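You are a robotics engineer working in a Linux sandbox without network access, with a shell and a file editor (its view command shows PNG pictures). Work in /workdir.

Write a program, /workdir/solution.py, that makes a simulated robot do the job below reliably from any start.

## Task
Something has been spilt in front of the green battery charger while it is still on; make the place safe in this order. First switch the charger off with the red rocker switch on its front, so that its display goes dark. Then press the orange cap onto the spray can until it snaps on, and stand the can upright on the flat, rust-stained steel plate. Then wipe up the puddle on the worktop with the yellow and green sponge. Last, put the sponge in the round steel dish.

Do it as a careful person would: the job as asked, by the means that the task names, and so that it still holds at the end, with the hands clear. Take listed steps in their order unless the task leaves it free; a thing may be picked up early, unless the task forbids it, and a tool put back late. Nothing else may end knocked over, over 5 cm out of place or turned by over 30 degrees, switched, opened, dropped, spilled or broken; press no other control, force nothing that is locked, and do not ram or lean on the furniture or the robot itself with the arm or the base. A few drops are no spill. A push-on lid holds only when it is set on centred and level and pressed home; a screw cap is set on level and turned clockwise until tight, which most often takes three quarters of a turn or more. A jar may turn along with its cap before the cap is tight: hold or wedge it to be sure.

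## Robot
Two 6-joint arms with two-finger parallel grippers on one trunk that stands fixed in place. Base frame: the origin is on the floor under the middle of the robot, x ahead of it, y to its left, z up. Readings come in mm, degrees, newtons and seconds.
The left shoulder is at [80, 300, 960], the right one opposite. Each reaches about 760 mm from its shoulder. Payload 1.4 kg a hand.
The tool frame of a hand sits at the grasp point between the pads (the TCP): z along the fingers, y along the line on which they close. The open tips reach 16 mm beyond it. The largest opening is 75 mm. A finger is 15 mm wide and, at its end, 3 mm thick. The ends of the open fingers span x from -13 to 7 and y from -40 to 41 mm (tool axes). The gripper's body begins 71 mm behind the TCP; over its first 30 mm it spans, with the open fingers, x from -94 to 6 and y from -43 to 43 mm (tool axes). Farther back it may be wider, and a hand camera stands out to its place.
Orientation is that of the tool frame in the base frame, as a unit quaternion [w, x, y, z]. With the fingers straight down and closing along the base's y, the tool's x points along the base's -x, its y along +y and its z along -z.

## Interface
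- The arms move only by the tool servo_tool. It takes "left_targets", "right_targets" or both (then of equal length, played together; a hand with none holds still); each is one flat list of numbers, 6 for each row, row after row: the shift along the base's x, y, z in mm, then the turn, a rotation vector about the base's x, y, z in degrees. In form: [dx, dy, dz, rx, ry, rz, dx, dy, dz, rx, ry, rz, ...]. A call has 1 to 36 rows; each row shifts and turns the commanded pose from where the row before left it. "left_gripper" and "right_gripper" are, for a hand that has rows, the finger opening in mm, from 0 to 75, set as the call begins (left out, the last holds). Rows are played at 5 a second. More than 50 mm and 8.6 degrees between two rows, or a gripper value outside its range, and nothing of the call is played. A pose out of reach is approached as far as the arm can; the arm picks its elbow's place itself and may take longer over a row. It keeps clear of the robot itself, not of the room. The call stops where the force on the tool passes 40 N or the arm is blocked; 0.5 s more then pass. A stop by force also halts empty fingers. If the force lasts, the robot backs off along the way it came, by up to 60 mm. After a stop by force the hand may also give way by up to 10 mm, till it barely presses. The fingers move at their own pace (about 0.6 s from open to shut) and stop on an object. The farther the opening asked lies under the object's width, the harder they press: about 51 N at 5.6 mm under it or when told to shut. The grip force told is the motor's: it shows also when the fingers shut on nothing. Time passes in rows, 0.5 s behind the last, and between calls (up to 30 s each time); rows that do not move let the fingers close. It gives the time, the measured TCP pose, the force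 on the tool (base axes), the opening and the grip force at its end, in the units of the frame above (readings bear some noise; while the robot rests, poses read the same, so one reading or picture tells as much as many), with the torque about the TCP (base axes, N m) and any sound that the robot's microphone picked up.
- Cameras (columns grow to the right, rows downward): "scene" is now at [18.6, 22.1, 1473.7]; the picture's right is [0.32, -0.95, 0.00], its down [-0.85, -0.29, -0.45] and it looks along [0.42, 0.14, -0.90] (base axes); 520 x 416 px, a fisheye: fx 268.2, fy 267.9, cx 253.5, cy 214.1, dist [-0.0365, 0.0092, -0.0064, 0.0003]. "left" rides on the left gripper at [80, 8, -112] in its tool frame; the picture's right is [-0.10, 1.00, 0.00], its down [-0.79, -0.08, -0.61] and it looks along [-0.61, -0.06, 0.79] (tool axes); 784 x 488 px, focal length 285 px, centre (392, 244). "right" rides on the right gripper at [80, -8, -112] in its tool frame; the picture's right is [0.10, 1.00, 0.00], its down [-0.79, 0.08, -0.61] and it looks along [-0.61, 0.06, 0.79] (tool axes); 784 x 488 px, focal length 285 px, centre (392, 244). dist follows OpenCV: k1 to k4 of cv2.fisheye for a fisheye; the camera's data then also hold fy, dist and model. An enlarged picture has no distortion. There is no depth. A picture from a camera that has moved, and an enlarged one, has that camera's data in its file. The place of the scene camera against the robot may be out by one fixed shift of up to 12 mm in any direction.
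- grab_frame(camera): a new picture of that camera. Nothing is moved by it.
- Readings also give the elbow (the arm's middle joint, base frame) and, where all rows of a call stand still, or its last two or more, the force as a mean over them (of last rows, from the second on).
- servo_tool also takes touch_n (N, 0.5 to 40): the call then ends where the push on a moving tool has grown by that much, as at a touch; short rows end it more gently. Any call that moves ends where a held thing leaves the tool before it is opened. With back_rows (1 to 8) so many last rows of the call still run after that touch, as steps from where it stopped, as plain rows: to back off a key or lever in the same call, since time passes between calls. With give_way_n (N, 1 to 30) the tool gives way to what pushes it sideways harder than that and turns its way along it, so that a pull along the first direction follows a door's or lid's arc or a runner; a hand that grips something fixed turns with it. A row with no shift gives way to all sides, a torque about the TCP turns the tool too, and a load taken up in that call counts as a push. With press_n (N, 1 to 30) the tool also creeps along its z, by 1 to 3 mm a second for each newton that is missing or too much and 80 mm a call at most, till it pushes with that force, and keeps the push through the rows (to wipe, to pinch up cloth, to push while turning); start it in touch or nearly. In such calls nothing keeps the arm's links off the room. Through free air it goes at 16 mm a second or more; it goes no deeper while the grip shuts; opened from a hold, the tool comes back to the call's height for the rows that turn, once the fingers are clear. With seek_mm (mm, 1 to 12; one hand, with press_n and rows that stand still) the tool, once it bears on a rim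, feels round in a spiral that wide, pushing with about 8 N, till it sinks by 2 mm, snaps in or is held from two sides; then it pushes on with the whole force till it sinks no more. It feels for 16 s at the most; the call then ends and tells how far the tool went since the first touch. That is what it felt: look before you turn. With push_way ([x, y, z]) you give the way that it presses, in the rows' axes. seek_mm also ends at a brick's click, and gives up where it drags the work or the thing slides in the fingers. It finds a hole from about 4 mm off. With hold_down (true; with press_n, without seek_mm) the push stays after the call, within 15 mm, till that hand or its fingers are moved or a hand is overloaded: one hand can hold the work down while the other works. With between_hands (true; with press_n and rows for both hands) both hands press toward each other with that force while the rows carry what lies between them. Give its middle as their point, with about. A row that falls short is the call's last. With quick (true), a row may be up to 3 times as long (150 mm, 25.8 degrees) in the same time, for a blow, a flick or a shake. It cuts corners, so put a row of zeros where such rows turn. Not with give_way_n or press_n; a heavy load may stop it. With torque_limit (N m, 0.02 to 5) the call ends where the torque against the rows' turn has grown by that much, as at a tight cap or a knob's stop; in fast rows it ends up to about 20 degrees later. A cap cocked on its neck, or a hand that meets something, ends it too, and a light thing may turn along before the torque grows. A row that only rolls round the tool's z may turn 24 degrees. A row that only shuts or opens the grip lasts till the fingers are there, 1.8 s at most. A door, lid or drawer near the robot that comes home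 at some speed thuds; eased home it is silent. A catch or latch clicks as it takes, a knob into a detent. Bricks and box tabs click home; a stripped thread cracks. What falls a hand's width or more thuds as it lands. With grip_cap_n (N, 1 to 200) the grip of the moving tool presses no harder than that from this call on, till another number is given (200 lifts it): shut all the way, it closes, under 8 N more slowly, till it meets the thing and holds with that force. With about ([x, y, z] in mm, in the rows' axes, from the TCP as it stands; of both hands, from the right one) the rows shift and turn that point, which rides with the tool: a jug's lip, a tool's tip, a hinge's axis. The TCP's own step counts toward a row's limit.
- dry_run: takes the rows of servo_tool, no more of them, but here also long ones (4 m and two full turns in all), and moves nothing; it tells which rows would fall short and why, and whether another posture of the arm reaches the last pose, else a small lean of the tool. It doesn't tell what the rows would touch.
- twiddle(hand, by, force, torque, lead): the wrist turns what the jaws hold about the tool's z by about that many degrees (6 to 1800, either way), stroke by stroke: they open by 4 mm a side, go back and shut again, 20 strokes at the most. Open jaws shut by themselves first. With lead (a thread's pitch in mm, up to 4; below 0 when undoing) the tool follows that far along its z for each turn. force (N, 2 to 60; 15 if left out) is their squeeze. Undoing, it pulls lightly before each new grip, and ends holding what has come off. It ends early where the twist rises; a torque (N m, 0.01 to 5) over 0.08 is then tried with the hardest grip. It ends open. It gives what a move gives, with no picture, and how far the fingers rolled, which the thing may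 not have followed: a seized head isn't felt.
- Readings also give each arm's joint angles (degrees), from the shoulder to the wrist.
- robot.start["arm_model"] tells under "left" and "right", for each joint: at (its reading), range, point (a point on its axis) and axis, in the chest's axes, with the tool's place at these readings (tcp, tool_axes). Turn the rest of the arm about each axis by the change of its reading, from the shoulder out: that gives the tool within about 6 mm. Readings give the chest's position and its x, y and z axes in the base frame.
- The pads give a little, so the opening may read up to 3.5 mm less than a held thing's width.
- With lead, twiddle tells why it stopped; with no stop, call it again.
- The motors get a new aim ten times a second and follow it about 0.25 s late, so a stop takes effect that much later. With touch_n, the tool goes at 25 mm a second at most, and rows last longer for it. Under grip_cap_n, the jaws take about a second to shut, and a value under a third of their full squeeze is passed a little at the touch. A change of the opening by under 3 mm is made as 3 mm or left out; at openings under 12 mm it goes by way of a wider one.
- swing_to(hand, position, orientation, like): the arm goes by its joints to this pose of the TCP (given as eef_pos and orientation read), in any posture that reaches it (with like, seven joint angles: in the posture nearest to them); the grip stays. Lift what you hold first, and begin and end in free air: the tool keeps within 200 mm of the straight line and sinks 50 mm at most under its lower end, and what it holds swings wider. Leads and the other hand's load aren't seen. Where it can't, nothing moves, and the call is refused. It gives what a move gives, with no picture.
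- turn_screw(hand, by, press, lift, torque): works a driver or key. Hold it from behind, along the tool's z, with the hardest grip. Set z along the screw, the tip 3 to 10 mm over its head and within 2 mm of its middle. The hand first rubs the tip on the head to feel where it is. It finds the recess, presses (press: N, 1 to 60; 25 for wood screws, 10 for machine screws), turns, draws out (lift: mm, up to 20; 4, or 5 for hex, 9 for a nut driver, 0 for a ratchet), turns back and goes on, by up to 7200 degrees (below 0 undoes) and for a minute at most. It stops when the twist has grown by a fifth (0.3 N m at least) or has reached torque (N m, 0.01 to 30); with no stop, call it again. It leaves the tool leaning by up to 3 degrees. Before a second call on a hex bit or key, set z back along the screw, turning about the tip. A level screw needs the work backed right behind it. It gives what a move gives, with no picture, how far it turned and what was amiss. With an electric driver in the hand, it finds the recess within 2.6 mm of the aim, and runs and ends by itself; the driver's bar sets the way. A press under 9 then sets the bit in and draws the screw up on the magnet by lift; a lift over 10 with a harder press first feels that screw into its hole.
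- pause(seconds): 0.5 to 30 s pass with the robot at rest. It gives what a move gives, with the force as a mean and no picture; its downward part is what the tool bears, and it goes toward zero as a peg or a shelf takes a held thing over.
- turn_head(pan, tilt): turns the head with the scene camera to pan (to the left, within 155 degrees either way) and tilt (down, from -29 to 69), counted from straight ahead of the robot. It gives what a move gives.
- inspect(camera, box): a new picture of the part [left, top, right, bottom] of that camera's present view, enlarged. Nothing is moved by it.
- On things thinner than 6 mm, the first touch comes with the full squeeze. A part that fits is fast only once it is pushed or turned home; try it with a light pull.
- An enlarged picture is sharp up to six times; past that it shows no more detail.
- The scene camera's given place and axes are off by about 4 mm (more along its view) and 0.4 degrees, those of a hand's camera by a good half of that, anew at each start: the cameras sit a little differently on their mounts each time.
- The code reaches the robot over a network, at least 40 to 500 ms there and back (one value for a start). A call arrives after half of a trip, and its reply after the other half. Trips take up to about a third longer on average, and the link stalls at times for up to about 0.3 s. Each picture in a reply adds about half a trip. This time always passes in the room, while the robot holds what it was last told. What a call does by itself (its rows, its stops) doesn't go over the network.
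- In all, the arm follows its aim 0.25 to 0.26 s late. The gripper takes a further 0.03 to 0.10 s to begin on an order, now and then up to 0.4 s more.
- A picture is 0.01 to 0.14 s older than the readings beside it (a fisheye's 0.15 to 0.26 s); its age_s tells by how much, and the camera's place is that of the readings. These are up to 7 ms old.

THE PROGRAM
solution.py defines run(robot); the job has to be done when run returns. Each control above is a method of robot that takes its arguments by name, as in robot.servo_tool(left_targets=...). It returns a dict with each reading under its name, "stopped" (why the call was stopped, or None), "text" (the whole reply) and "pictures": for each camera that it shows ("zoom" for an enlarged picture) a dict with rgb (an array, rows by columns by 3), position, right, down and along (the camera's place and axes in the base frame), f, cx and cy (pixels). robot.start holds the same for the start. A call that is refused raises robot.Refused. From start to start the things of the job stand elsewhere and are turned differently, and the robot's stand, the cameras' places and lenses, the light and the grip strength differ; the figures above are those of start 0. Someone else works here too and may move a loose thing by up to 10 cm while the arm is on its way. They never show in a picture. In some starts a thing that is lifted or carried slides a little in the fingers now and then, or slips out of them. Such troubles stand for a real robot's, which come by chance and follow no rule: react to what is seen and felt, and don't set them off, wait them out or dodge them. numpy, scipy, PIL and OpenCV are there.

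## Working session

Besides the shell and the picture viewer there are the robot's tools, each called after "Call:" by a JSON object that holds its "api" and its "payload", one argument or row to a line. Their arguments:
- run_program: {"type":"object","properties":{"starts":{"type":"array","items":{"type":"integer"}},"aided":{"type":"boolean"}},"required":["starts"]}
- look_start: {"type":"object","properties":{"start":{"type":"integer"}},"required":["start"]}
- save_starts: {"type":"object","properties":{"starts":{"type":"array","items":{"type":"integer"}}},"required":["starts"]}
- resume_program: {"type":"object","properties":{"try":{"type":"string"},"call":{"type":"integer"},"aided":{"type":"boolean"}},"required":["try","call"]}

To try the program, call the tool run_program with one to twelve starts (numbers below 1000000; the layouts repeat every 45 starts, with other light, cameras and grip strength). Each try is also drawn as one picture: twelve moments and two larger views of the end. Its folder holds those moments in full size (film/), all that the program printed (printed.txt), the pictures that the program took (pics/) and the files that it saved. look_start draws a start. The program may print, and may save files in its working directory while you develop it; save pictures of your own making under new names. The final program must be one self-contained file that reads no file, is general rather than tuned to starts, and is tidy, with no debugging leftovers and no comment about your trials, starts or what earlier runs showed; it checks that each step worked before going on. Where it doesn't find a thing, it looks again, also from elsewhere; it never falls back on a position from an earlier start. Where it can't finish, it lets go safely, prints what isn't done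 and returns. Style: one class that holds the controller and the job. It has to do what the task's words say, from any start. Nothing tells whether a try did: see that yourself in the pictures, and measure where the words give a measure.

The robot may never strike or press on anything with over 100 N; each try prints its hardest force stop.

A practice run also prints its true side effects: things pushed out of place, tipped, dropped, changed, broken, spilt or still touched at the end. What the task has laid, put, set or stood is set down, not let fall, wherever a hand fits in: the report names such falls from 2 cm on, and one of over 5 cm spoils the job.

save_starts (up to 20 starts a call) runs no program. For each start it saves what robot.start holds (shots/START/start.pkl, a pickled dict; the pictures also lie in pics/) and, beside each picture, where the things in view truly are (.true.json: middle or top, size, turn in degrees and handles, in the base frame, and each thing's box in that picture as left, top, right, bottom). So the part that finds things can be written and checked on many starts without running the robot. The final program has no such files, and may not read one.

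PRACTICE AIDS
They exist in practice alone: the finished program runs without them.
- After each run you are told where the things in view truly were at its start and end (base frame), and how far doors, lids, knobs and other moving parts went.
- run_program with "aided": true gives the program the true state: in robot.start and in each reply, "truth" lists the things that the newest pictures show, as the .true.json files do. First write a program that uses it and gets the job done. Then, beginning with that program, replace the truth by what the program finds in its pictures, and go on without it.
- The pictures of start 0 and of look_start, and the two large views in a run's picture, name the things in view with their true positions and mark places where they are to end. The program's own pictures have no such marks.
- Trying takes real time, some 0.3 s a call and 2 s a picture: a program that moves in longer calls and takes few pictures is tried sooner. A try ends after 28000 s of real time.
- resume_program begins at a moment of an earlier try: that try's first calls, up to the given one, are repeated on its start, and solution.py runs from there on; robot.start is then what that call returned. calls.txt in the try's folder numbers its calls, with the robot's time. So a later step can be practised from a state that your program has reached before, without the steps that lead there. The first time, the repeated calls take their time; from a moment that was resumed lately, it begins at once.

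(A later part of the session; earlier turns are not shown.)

Call:
{"api": "run_program", "payload": {
  "starts": [218,219,220,221,222,223,224,225,226,227,252,297]
}}

```text
start 218: the program ran to its end; ended at 264 s after 184 calls; force stops 0; side effects: none; picture: runs/061_start218/film.png
truly, at the start (base frame, mm): charger switch middle [669.0, 180.0, 979.0], turned to 12.0 degrees (shut -12.0, open 12.0); brake cleaner can middle [594.0, 240.0, 991.0], turned 81.0 degrees; steel plate middle [570.0, 373.0, 916.0], turned 4.0 degrees; sponge middle [503.0, -195.0, 926.0]; steel parts dish middle [639.0, -377.0, 931.0], turned 139.0 degrees; lid middle [550.0, 140.0, 933.0], turned -90.0 degrees; eighth drawer middle [660.0, -505.0, 757.0], slid to 0.0 (shut 0.0, open 420.0); battery charger middle [750.0, 240.0, 997.0], turned -90.0 degrees; seventh drawer middle [660.0, 49.0, 757.0], slid to 0.0 (shut 0.0, open 420.0); red charger lead middle [767.0, 187.0, 921.0]; black charger lead middle [780.0, 236.0, 915.0]; socket case lid middle [621.0, 634.0, 920.0], turned to -0.0 degrees (shut 180.0, open 0.0); sixth drawer middle [660.0, 580.0, 757.0], slid to 0.0 (shut 0.0, open 420.0); air chuck middle [775.0, -492.0, 919.0], turned -180.0 degrees; 13 mm wrench middle [816.0, -160.0, 914.0], turned 10.0 degrees; black charger clamp middle [755.0, 33.0, 919.0], turned 180.0 degrees
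truly, at the end (base frame, mm): charger switch middle [669.0, 180.0, 977.0], turned to -12.0 degrees (shut -12.0, open 12.0); brake cleaner can middle [581.0, 371.0, 1003.0], turned 87.0 degrees; steel plate middle [570.0, 373.0, 916.0], turned 4.0 degrees; sponge middle [646.0, -374.0, 940.0]; steel parts dish middle [639.0, -377.0, 931.0], turned 139.0 degrees; lid middle [581.0, 371.0, 1075.0], turned -70.0 degrees; socket case lid middle [621.0, 634.0, 920.0], turned to -0.0 degrees (shut 180.0, open 0.0)
truly, parts that move: charger switch turns from -12 (shut) to 12 (open) degrees: 12 at the start, -12 to 12 on the way, -12 at the end; eighth drawer slides from 0 (shut) to 420 (open) mm: 0 at the start, 0 to 0 on the way, 0 at the end; seventh drawer slides from 0 (shut) to 420 (open) mm: 0 at the start, 0 to 0 on the way, 0 at the end; socket case lid turns from 180 (shut) to 0 (open) degrees: -0 at the start, -0 to -0 on the way, -0 at the end; sixth drawer slides from 0 (shut) to 420 (open) mm: 0 at the start, 0 to 0 on the way, 0 at the end; nail slides from 0 (shut) to 32 (open) mm: 0 at the start, 0 to 0 on the way, 0 at the end; air switch turns from -12 (shut) to 12 (open) degrees: -12 at the start, -12 to -12 on the way, -12 at the end; light button slides from 0 (shut) to 2 (open) mm: -0 at the start, -0 to -0 on the way, -0 at the end
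The job is done.

start 219: the program ran to its end; ended at 322 s after 214 calls; force stops 0; side effects: none; picture: runs/061_start219/film.png
truly, at the start (base frame, mm): charger switch middle [619.0, 130.0, 979.0], turned to 12.0 degrees (shut -12.0, open 12.0); brake cleaner can middle [545.0, 177.0, 991.0], turned -177.0 degrees; steel plate middle [520.0, 315.0, 916.0], turned 0.0 degrees; sponge middle [473.0, -359.0, 926.0]; steel parts dish middle [610.0, -330.0, 931.0], turned -90.0 degrees; lid middle [500.0, 90.0, 933.0], turned -90.0 degrees; socket case lid middle [571.0, 584.0, 920.0], turned to -0.0 degrees (shut 180.0, open 0.0); sixth drawer middle [610.0, 530.0, 757.0], slid to 0.0 (shut 0.0, open 420.0); eighth drawer middle [610.0, -555.0, 757.0], slid to 0.0 (shut 0.0, open 420.0); battery charger middle [700.0, 190.0, 997.0], turned -90.0 degrees; black charger lead middle [730.0, 186.0, 915.0]; red charger lead middle [717.0, 137.0, 921.0]; seventh drawer middle [610.0, -1.0, 757.0], slid to 0.0 (shut 0.0, open 420.0)
truly, at the end (base frame, mm): charger switch middle [619.0, 130.0, 977.0], turned to -12.0 degrees (shut -12.0, open 12.0); brake cleaner can middle [525.0, 316.0, 1003.0], turned -155.0 degrees; steel plate middle [520.0, 315.0, 916.0], turned 0.0 degrees; sponge middle [617.0, -334.0, 940.0]; steel parts dish middle [610.0, -330.0, 931.0], turned -90.0 degrees; lid middle [525.0, 316.0, 1075.0], turned -86.0 degrees; socket case lid middle [571.0, 584.0, 920.0], turned to -0.0 degrees (shut 180.0, open 0.0)
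truly, parts that move: charger switch turns from -12 (shut) to 12 (open) degrees: 12 at the start, -12 to 12 on the way, -12 at the end; socket case lid turns from 180 (shut) to 0 (open) degrees: -0 at the start, -0 to -0 on the way, -0 at the end; sixth drawer slides from 0 (shut) to 420 (open) mm: 0 at the start, 0 to 0 on the way, 0 at the end; eighth drawer slides from 0 (shut) to 420 (open) mm: 0 at the start, 0 to 0 on the way, 0 at the end; seventh drawer slides from 0 (shut) to 420 (open) mm: 0 at the start, 0 to 0 on the way, 0 at the end; nail slides from 0 (shut) to 32 (open) mm: 0 at the start, 0 to 0 on the way, 0 at the end; air switch turns from -12 (shut) to 12 (open) degrees: -12 at the start, -12 to -12 on the way, -12 at the end; boost switch turns from -12 (shut) to 12 (open) degrees: -12 at the start, -12 to -12 on the way, -12 at the end
The job is done.

start 220: the program ran to its end; ended at 277 s after 191 calls; force stops 0; side effects: none; picture: runs/061_start220/film.png
truly, at the start (base frame, mm): charger switch middle [719.0, 230.0, 979.0], turned to 12.0 degrees (shut -12.0, open 12.0); brake cleaner can middle [658.0, 299.0, 991.0], turned -8.0 degrees; steel plate middle [620.0, 415.0, 916.0], turned 0.0 degrees; sponge middle [570.0, -209.0, 926.0]; steel parts dish middle [711.0, -354.0, 931.0], turned -91.0 degrees; lid middle [600.0, 190.0, 933.0], turned -90.0 degrees; eighth drawer middle [710.0, -455.0, 757.0], slid to 0.0 (shut 0.0, open 420.0); seventh drawer middle [710.0, 99.0, 757.0], slid to 0.0 (shut 0.0, open 420.0); battery charger middle [800.0, 290.0, 997.0], turned -90.0 degrees; red charger lead middle [817.0, 237.0, 921.0]; black charger lead middle [830.0, 286.0, 915.0]
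truly, at the end (base frame, mm): charger switch middle [719.0, 230.0, 977.0], turned to -12.0 degrees (shut -12.0, open 12.0); brake cleaner can middle [622.0, 413.0, 1003.0], turned 3.0 degrees; steel plate middle [620.0, 415.0, 916.0], turned 0.0 degrees; sponge middle [709.0, -351.0, 940.0]; steel parts dish middle [711.0, -354.0, 931.0], turned -91.0 degrees; lid middle [622.0, 413.0, 1075.0], turned -68.0 degrees
truly, parts that move: charger switch turns from -12 (shut) to 12 (open) degrees: 12 at the start, -12 to 12 on the way, -12 at the end; eighth drawer slides from 0 (shut) to 420 (open) mm: 0 at the start, 0 to 0 on the way, 0 at the end; seventh drawer slides from 0 (shut) to 420 (open) mm: 0 at the start, 0 to 0 on the way, 0 at the end; nail slides from 0 (shut) to 32 (open) mm: 0 at the start, 0 to 0 on the way, 0 at the end; socket case lid turns from 180 (shut) to 0 (open) degrees: -0 at the start, -0 to -0 on the way, -0 at the end; sixth drawer slides from 0 (shut) to 420 (open) mm: 0 at the start, 0 to 0 on the way, 0 at the end; boost switch turns from -12 (shut) to 12 (open) degrees: -12 at the start, -12 to -12 on the way, -12 at the end; air switch turns from -12 (shut) to 12 (open) degrees: -12 at the start, -12 to -12 on the way, -12 at the end
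The job is done.

start 221: the program ran to its end; ended at 338 s after 214 calls; force stops 0; side effects: none; picture: runs/061_start221/film.png
truly, at the start (base frame, mm): charger switch middle [719.0, 180.0, 979.0], turned to 12.0 degrees (shut -12.0, open 12.0); brake cleaner can middle [615.0, 235.0, 991.0], turned -157.0 degrees; steel plate middle [620.0, 365.0, 916.0], turned 0.0 degrees; sponge middle [571.0, -195.0, 926.0]; steel parts dish middle [686.0, -347.0, 931.0], turned -4.0 degrees; lid middle [600.0, 140.0, 933.0], turned -90.0 degrees; eighth drawer middle [710.0, -505.0, 757.0], slid to 0.0 (shut 0.0, open 420.0); battery charger middle [800.0, 240.0, 997.0], turned -90.0 degrees; seventh drawer middle [710.0, 49.0, 757.0], slid to 0.0 (shut 0.0, open 420.0); socket case lid middle [671.0, 634.0, 920.0], turned to -0.0 degrees (shut 180.0, open 0.0); red charger lead middle [817.0, 187.0, 921.0]; black charger lead middle [830.0, 236.0, 915.0]; sixth drawer middle [710.0, 580.0, 757.0], slid to 0.0 (shut 0.0, open 420.0)
truly, at the end (base frame, mm): charger switch middle [719.0, 180.0, 977.0], turned to -11.9 degrees (shut -12.0, open 12.0); brake cleaner can middle [631.0, 372.0, 1003.0], turned -145.0 degrees; steel plate middle [620.0, 365.0, 916.0], turned 0.0 degrees; sponge middle [686.0, -348.0, 940.0]; steel parts dish middle [686.0, -347.0, 931.0], turned -4.0 degrees; lid middle [631.0, 372.0, 1075.0], turned -118.0 degrees
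truly, parts that move: charger switch turns from -12 (shut) to 12 (open) degrees: 12 at the start, -11.9 to 12 on the way, -11.9 at the end; eighth drawer slides from 0 (shut) to 420 (open) mm: 0 at the start, 0 to 0 on the way, 0 at the end; seventh drawer slides from 0 (shut) to 420 (open) mm: 0 at the start, 0 to 0 on the way, 0 at the end; socket case lid turns from 180 (shut) to 0 (open) degrees: -0 at the start, -0 to -0 on the way, -0 at the end; sixth drawer slides from 0 (shut) to 420 (open) mm: 0 at the start, 0 to 0 on the way, 0 at the end; nail slides from 0 (shut) to 32 (open) mm: 0 at the start, 0 to 0 on the way, 0 at the end; boost switch turns from -12 (shut) to 12 (open) degrees: -12 at the start, -12 to -12 on the way, -12 at the end; air switch turns from -12 (shut) to 12 (open) degrees: -12 at the start, -12 to -12 on the way, -12 at the end
The job is done.

start 222: the program ran to its end; ended at 283 s after 191 calls; force stops 0; side effects: none; picture: runs/061_start222/film.png
truly, at the start (base frame, mm): charger switch middle [719.0, 180.0, 979.0], turned to 12.0 degrees (shut -12.0, open 12.0); brake cleaner can middle [585.0, 248.0, 991.0], turned -67.0 degrees; steel plate middle [620.0, 365.0, 916.0], turned 0.0 degrees; sponge middle [566.0, -246.0, 926.0]; steel parts dish middle [710.0, -280.0, 931.0], turned -90.0 degrees; lid middle [600.0, 140.0, 933.0], turned -90.0 degrees; eighth drawer middle [710.0, -505.0, 757.0], slid to 0.0 (shut 0.0, open 420.0); battery charger middle [800.0, 240.0, 997.0], turned -90.0 degrees; seventh drawer middle [710.0, 49.0, 757.0], slid to 0.0 (shut 0.0, open 420.0); socket case lid middle [671.0, 634.0, 920.0], turned to -0.0 degrees (shut 180.0, open 0.0); sixth drawer middle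 [710.0, 580.0, 757.0], slid to 0.0 (shut 0.0, open 420.0); red charger lead middle [817.0, 187.0, 921.0]; black charger lead middle [830.0, 236.0, 915.0]
truly, at the end (base frame, mm): charger switch middle [719.0, 180.0, 977.0], turned to -12.0 degrees (shut -12.0, open 12.0); brake cleaner can middle [628.0, 371.0, 1003.0], turned -55.0 degrees; steel plate middle [620.0, 365.0, 916.0], turned 0.0 degrees; sponge middle [709.0, -282.0, 940.0]; steel parts dish middle [710.0, -280.0, 931.0], turned -90.0 degrees; lid middle [628.0, 371.0, 1075.0], turned -93.0 degrees
truly, parts that move: charger switch turns from -12 (shut) to 12 (open) degrees: 12 at the start, -12 to 12 on the way, -12 at the end; eighth drawer slides from 0 (shut) to 420 (open) mm: 0 at the start, 0 to 0 on the way, 0 at the end; seventh drawer slides from 0 (shut) to 420 (open) mm: 0 at the start, 0 to 0 on the way, 0 at the end; socket case lid turns from 180 (shut) to 0 (open) degrees: -0 at the start, -0 to -0 on the way, -0 at the end; sixth drawer slides from 0 (shut) to 420 (open) mm: 0 at the start, 0 to 0 on the way, 0 at the end; nail slides from 0 (shut) to 32 (open) mm: 0 at the start, 0 to 0 on the way, 0 at the end; test button slides from 0 (shut) to 2 (open) mm: -0 at the start, -0 to -0 on the way, -0 at the end; air switch turns from -12 (shut) to 12 (open) degrees: -12 at the start, -12 to -12 on the way, -12 at the end
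The job is done.

start 223: the program ran to its end; ended at 360 s after 231 calls; force stops 0; side effects: none; picture: runs/061_start223/film.png
truly, at the start (base frame, mm): charger switch middle [719.0, 180.0, 979.0], turned to 12.0 degrees (shut -12.0, open 12.0); brake cleaner can middle [561.0, 261.0, 991.0], turned -5.0 degrees; steel plate middle [620.0, 365.0, 916.0], turned 0.0 degrees; sponge middle [545.0, -323.0, 926.0]; steel parts dish middle [714.0, -304.0, 931.0], turned -169.0 degrees; lid middle [600.0, 140.0, 933.0], turned -90.0 degrees; eighth drawer middle [710.0, -505.0, 757.0], slid to 0.0 (shut 0.0, open 420.0)
truly, at the end (base frame, mm): charger switch middle [719.0, 180.0, 977.0], turned to -12.0 degrees (shut -12.0, open 12.0); brake cleaner can middle [627.0, 362.0, 1003.0], turned 3.0 degrees; steel plate middle [620.0, 365.0, 916.0], turned 0.0 degrees; sponge middle [712.0, -302.0, 940.0]; steel parts dish middle [714.0, -304.0, 931.0], turned -169.0 degrees; lid middle [627.0, 362.0, 1075.0], turned -81.0 degrees
truly, parts that move: charger switch turns from -12 (shut) to 12 (open) degrees: 12 at the start, -12 to 12 on the way, -12 at the end; eighth drawer slides from 0 (shut) to 420 (open) mm: 0 at the start, 0 to 0 on the way, 0 at the end; seventh drawer slides from 0 (shut) to 420 (open) mm: 0 at the start, 0 to 0 on the way, 0 at the end; socket case lid turns from 180 (shut) to 0 (open) degrees: -0 at the start, -0 to -0 on the way, -0 at the end; sixth drawer slides from 0 (shut) to 420 (open) mm: 0 at the start, 0 to 0 on the way, 0 at the end; nail slides from 0 (shut) to 32 (open) mm: 0 at the start, 0 to 0 on the way, 0 at the end; air switch turns from -12 (shut) to 12 (open) degrees: -12 at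 the start, -12 to -12 on the way, -12 at the end; boost switch turns from -12 (shut) to 12 (open) degrees: -12 at the start, -12 to -12 on the way, -12 at the end
Trouble: the sponge seems to have been moved.
The job is done.

start 224: the program ran to its end; ended at 266 s after 190 calls; force stops 0; side effects: none; picture: runs/061_start224/film.png
truly, at the start (base frame, mm): charger switch middle [719.0, 180.0, 979.0], turned to 12.0 degrees (shut -12.0, open 12.0); brake cleaner can middle [561.0, 252.0, 991.0], turned 83.0 degrees; steel plate middle [620.0, 365.0, 916.0], turned 0.0 degrees; sponge middle [551.0, -305.0, 926.0]; steel parts dish middle [710.0, -280.0, 931.0], turned -90.0 degrees; lid middle [600.0, 140.0, 933.0], turned -90.0 degrees; seventh drawer middle [710.0, 49.0, 757.0], slid to 0.0 (shut 0.0, open 420.0); eighth drawer middle [710.0, -505.0, 757.0], slid to 0.0 (shut 0.0, open 420.0); battery charger middle [800.0, 240.0, 997.0], turned -90.0 degrees; red charger lead middle [817.0, 187.0, 921.0]
truly, at the end (base frame, mm): charger switch middle [719.0, 180.0, 977.0], turned to -12.0 degrees (shut -12.0, open 12.0); brake cleaner can middle [623.0, 365.0, 1003.0], turned 95.0 degrees; steel plate middle [620.0, 365.0, 916.0], turned 0.0 degrees; sponge middle [713.0, -276.0, 940.0]; steel parts dish middle [710.0, -280.0, 931.0], turned -90.0 degrees; lid middle [623.0, 365.0, 1075.0], turned -94.0 degrees
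truly, parts that move: charger switch turns from -12 (shut) to 12 (open) degrees: 12 at the start, -12 to 12 on the way, -12 at the end; seventh drawer slides from 0 (shut) to 420 (open) mm: 0 at the start, 0 to 0 on the way, 0 at the end; eighth drawer slides from 0 (shut) to 420 (open) mm: 0 at the start, 0 to 0 on the way, 0 at the end; socket case lid turns from 180 (shut) to 0 (open) degrees: -0 at the start, -0 to -0 on the way, -0 at the end; sixth drawer slides from 0 (shut) to 420 (open) mm: 0 at the start, 0 to 0 on the way, 0 at the end; nail slides from 0 (shut) to 32 (open) mm: 0 at the start, 0 to 0 on the way, 0 at the end; air switch turns from -12 (shut) to 12 (open) degrees: -12 at the start, -12 to -12 on the way, -12 at the end; boost switch turns from -12 (shut) to 12 (open) degrees: -12 at the start, -12 to -12 on the way, -12 at the end
The job is done.

start 225: the program ran to its end; ended at 282 s after 186 calls; force stops 0; side effects: none; picture: runs/061_start225/film.png
truly, at the start (base frame, mm): charger switch middle [669.0, 180.0, 979.0], turned to 12.0 degrees (shut -12.0, open 12.0); brake cleaner can middle [546.0, 249.0, 991.0], turned -34.0 degrees; steel plate middle [570.0, 365.0, 916.0], turned 0.0 degrees; sponge middle [512.0, -203.0, 926.0]; steel parts dish middle [664.0, -301.0, 931.0], turned -100.0 degrees; lid middle [550.0, 140.0, 933.0], turned -90.0 degrees; eighth drawer middle [660.0, -505.0, 757.0], slid to 0.0 (shut 0.0, open 420.0)
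truly, at the end (base frame, mm): charger switch middle [669.0, 180.0, 977.0], turned to -12.0 degrees (shut -12.0, open 12.0); brake cleaner can middle [572.0, 361.0, 1003.0], turned -23.0 degrees; steel plate middle [570.0, 365.0, 916.0], turned 0.0 degrees; sponge middle [669.0, -299.0, 940.0]; steel parts dish middle [664.0, -301.0, 931.0], turned -100.0 degrees; lid middle [572.0, 361.0, 1075.0], turned -93.0 degrees; socket case lid middle [621.0, 634.0, 920.0], turned to -0.0 degrees (shut 180.0, open 0.0)
truly, parts that move: charger switch turns from -12 (shut) to 12 (open) degrees: 12 at the start, -12 to 12 on the way, -12 at the end; eighth drawer slides from 0 (shut) to 420 (open) mm: 0 at the start, 0 to 0 on the way, 0 at the end; socket case lid turns from 180 (shut) to 0 (open) degrees: -0 at the start, -0 to -0 on the way, -0 at the end; seventh drawer slides from 0 (shut) to 420 (open) mm: 0 at the start, 0 to 0 on the way, 0 at the end; nail slides from 0 (shut) to 32 (open) mm: 0 at the start, 0 to 0 on the way, 0 at the end; sixth drawer slides from 0 (shut) to 420 (open) mm: 0 at the start, 0 to 0 on the way, 0 at the end; test button slides from 0 (shut) to 2 (open) mm: -0 at the start, -0 to -0 on the way, -0 at the end; boost switch turns from -12 (shut) to 12 (open) degrees: -12 at the start, -12 to -12 on the way, -12 at the end
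The job is done.

start 226: the program ran to its end; ended at 256 s after 190 calls; force stops 0; side effects: none; picture: runs/061_start226/film.png
truly, at the start (base frame, mm): charger switch middle [669.0, 180.0, 979.0], turned to 12.0 degrees (shut -12.0, open 12.0); brake cleaner can middle [560.0, 242.0, 991.0], turned 26.0 degrees; steel plate middle [540.0, 380.0, 916.0], turned -1.0 degrees; sponge middle [510.0, -319.0, 926.0]; steel parts dish middle [660.0, -280.0, 931.0], turned -90.0 degrees; lid middle [550.0, 140.0, 933.0], turned -90.0 degrees; battery charger middle [750.0, 240.0, 997.0], turned -90.0 degrees; seventh drawer middle [660.0, 49.0, 757.0], slid to 0.0 (shut 0.0, open 420.0); red charger lead middle [767.0, 187.0, 921.0]; black charger lead middle [780.0, 236.0, 915.0]; socket case lid middle [621.0, 634.0, 920.0], turned to -0.0 degrees (shut 180.0, open 0.0); sixth drawer middle [660.0, 580.0, 757.0], slid to 0.0 (shut 0.0, open 420.0); eighth drawer middle [660.0, -505.0, 757.0], slid to 0.0 (shut 0.0, open 420.0); black charger clamp middle [755.0, 33.0, 919.0], turned 180.0 degrees
truly, at the end (base frame, mm): charger switch middle [669.0, 180.0, 977.0], turned to -12.0 degrees (shut -12.0, open 12.0); brake cleaner can middle [543.0, 386.0, 1003.0], turned 41.0 degrees; steel plate middle [540.0, 380.0, 916.0], turned -2.0 degrees; sponge middle [659.0, -278.0, 940.0]; steel parts dish middle [660.0, -280.0, 931.0], turned -90.0 degrees; lid middle [543.0, 386.0, 1075.0], turned -92.0 degrees; socket case lid middle [621.0, 634.0, 920.0], turned to -0.0 degrees (shut 180.0, open 0.0)
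truly, parts that move: charger switch turns from -12 (shut) to 12 (open) degrees: 12 at the start, -12 to 12 on the way, -12 at the end; seventh drawer slides from 0 (shut) to 420 (open) mm: 0 at the start, 0 to 0 on the way, 0 at the end; socket case lid turns from 180 (shut) to 0 (open) degrees: -0 at the start, -0 to -0 on the way, -0 at the end; sixth drawer slides from 0 (shut) to 420 (open) mm: 0 at the start, 0 to 0 on the way, 0 at the end; eighth drawer slides from 0 (shut) to 420 (open) mm: 0 at the start, 0 to 0 on the way, 0 at the end; nail slides from 0 (shut) to 32 (open) mm: 0 at the start, 0 to 0 on the way, 0 at the end; light button slides from 0 (shut) to 2 (open) mm: -0 at the start, -0 to -0 on the way, -0 at the end; test button slides from 0 (shut) to 2 (open) mm: -0 at the start, -0 to -0 on the way, -0 at the end
The job is done.

start 227: the program ran to its end; ended at 286 s after 191 calls; force stops 0; side effects: none; picture: runs/061_start227/film.png
truly, at the start (base frame, mm): charger switch middle [719.0, 180.0, 979.0], turned to 12.0 degrees (shut -12.0, open 12.0); brake cleaner can middle [656.0, 230.0, 991.0], turned -66.0 degrees; steel plate middle [620.0, 365.0, 916.0], turned 0.0 degrees; sponge middle [565.0, -226.0, 926.0]; steel parts dish middle [642.0, -363.0, 931.0], turned 170.0 degrees; lid middle [600.0, 140.0, 933.0], turned -90.0 degrees; eighth drawer middle [710.0, -505.0, 757.0], slid to 0.0 (shut 0.0, open 420.0); battery charger middle [800.0, 240.0, 997.0], turned -90.0 degrees; seventh drawer middle [710.0, 49.0, 757.0], slid to 0.0 (shut 0.0, open 420.0); socket case lid middle [671.0, 634.0, 920.0], turned to -0.0 degrees (shut 180.0, open 0.0); red charger lead middle [817.0, 187.0, 921.0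]; black charger lead middle [830.0, 236.0, 915.0]; sixth drawer middle [710.0, 580.0, 757.0], slid to 0.0 (shut 0.0, open 420.0)
truly, at the end (base frame, mm): charger switch middle [719.0, 180.0, 977.0], turned to -12.0 degrees (shut -12.0, open 12.0); brake cleaner can middle [620.0, 367.0, 1003.0], turned -55.0 degrees; steel plate middle [620.0, 365.0, 916.0], turned 0.0 degrees; sponge middle [646.0, -360.0, 940.0]; steel parts dish middle [642.0, -363.0, 931.0], turned 170.0 degrees; lid middle [620.0, 367.0, 1075.0], turned -71.0 degrees
truly, parts that move: charger switch turns from -12 (shut) to 12 (open) degrees: 12 at the start, -12 to 12 on the way, -12 at the end; eighth drawer slides from 0 (shut) to 420 (open) mm: 0 at the start, 0 to 0 on the way, 0 at the end; seventh drawer slides from 0 (shut) to 420 (open) mm: 0 at the start, 0 to 0 on the way, 0 at the end; socket case lid turns from 180 (shut) to 0 (open) degrees: -0 at the start, -0 to -0 on the way, -0 at the end; sixth drawer slides from 0 (shut) to 420 (open) mm: 0 at the start, 0 to 0 on the way, 0 at the end; nail slides from 0 (shut) to 32 (open) mm: 0 at the start, 0 to 0 on the way, 0 at the end; air switch turns from -12 (shut) to 12 (open) degrees: -12 at the start, -12 to -12 on the way, -12 at the end; light button slides from 0 (shut) to 2 (open) mm: -0 at the start, -0 to -0 on the way, -0 at the end
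The job is done.

start 252: the program ran to its end; ended at 329 s after 221 calls; force stops 0; side effects: none; picture: runs/061_start252/film.png
truly, at the start (base frame, mm): charger switch middle [719.0, 180.0, 979.0], turned to 12.0 degrees (shut -12.0, open 12.0); brake cleaner can middle [652.0, 247.0, 991.0], turned -121.0 degrees; steel plate middle [620.0, 365.0, 916.0], turned 0.0 degrees; sponge middle [695.0, -236.0, 926.0]; steel parts dish middle [675.0, -390.0, 931.0], turned -100.0 degrees; lid middle [600.0, 140.0, 933.0], turned -90.0 degrees; eighth drawer middle [710.0, -505.0, 757.0], slid to 0.0 (shut 0.0, open 420.0); battery charger middle [800.0, 240.0, 997.0], turned -90.0 degrees; seventh drawer middle [710.0, 49.0, 757.0], slid to 0.0 (shut 0.0, open 420.0); socket case lid middle [671.0, 634.0, 920.0], turned to -0.0 degrees (shut 180.0, open 0.0); red charger lead middle [817.0, 187.0, 921.0]; black charger lead middle [830.0, 236.0, 915.0]; sixth drawer middle [710.0, 580.0, 757.0], slid to 0.0 (shut 0.0, open 420.0)
truly, at the end (base frame, mm): charger switch middle [719.0, 180.0, 977.0], turned to -12.0 degrees (shut -12.0, open 12.0); brake cleaner can middle [625.0, 362.0, 1003.0], turned -110.0 degrees; steel plate middle [620.0, 365.0, 916.0], turned 0.0 degrees; sponge middle [675.0, -388.0, 940.0]; steel parts dish middle [675.0, -390.0, 931.0], turned -100.0 degrees; lid middle [625.0, 362.0, 1075.0], turned -72.0 degrees
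truly, parts that move: charger switch turns from -12 (shut) to 12 (open) degrees: 12 at the start, -12 to 12 on the way, -12 at the end; eighth drawer slides from 0 (shut) to 420 (open) mm: 0 at the start, 0 to 0 on the way, 0 at the end; seventh drawer slides from 0 (shut) to 420 (open) mm: 0 at the start, 0 to 0 on the way, 0 at the end; socket case lid turns from 180 (shut) to 0 (open) degrees: -0 at the start, -0 to -0 on the way, -0 at the end; sixth drawer slides from 0 (shut) to 420 (open) mm: 0 at the start, 0 to 0 on the way, 0 at the end; nail slides from 0 (shut) to 32 (open) mm: 0 at the start, 0 to 0 on the way, 0 at the end; test button slides from 0 (shut) to 2 (open) mm: -0 at the start, -0 to -0 on the way, -0 at the end; light button slides from 0 (shut) to 2 (open) mm: -0 at the start, -0 to -0 on the way, -0 at the end
The job is done.

start 297: the program ran to its end; ended at 368 s after 215 calls; force stops 0; side effects: none; picture: runs/061_start297/film.png
truly, at the start (base frame, mm): charger switch middle [719.0, 180.0, 979.0], turned to 12.0 degrees (shut -12.0, open 12.0); brake cleaner can middle [652.0, 247.0, 991.0], turned -121.0 degrees; steel plate middle [620.0, 365.0, 916.0], turned 0.0 degrees; sponge middle [695.0, -236.0, 926.0]; steel parts dish middle [675.0, -390.0, 931.0], turned -100.0 degrees; lid middle [600.0, 140.0, 933.0], turned -90.0 degrees; eighth drawer middle [710.0, -505.0, 757.0], slid to 0.0 (shut 0.0, open 420.0); battery charger middle [800.0, 240.0, 997.0], turned -90.0 degrees; seventh drawer middle [710.0, 49.0, 757.0], slid to 0.0 (shut 0.0, open 420.0); socket case lid middle [671.0, 634.0, 920.0], turned to -0.0 degrees (shut 180.0, open 0.0); red charger lead middle [817.0, 187.0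, 921.0]; sixth drawer middle [710.0, 580.0, 757.0], slid to 0.0 (shut 0.0, open 420.0)
truly, at the end (base frame, mm): charger switch middle [719.0, 180.0, 977.0], turned to -12.0 degrees (shut -12.0, open 12.0); brake cleaner can middle [623.0, 359.0, 1003.0], turned -110.0 degrees; steel plate middle [620.0, 365.0, 916.0], turned 0.0 degrees; sponge middle [679.0, -390.0, 940.0]; steel parts dish middle [675.0, -390.0, 931.0], turned -100.0 degrees; lid middle [623.0, 359.0, 1075.0], turned -69.0 degrees
truly, parts that move: charger switch turns from -12 (shut) to 12 (open) degrees: 12 at the start, -12 to 12 on the way, -12 at the end; eighth drawer slides from 0 (shut) to 420 (open) mm: 0 at the start, 0 to 0 on the way, 0 at the end; seventh drawer slides from 0 (shut) to 420 (open) mm: 0 at the start, 0 to 0 on the way, 0 at the end; socket case lid turns from 180 (shut) to 0 (open) degrees: -0 at the start, -0 to -0 on the way, -0 at the end; sixth drawer slides from 0 (shut) to 420 (open) mm: 0 at the start, 0 to 0 on the way, 0 at the end; nail slides from 0 (shut) to 32 (open) mm: 0 at the start, 0 to 0 on the way, 0 at the end; test button slides from 0 (shut) to 2 (open) mm: -0 at the start, -0 to -0 on the way, -0 at the end; light button slides from 0 (shut) to 2 (open) mm: -0 at the start, -0 to -0 on the way, -0 at the end
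The job is done.
```

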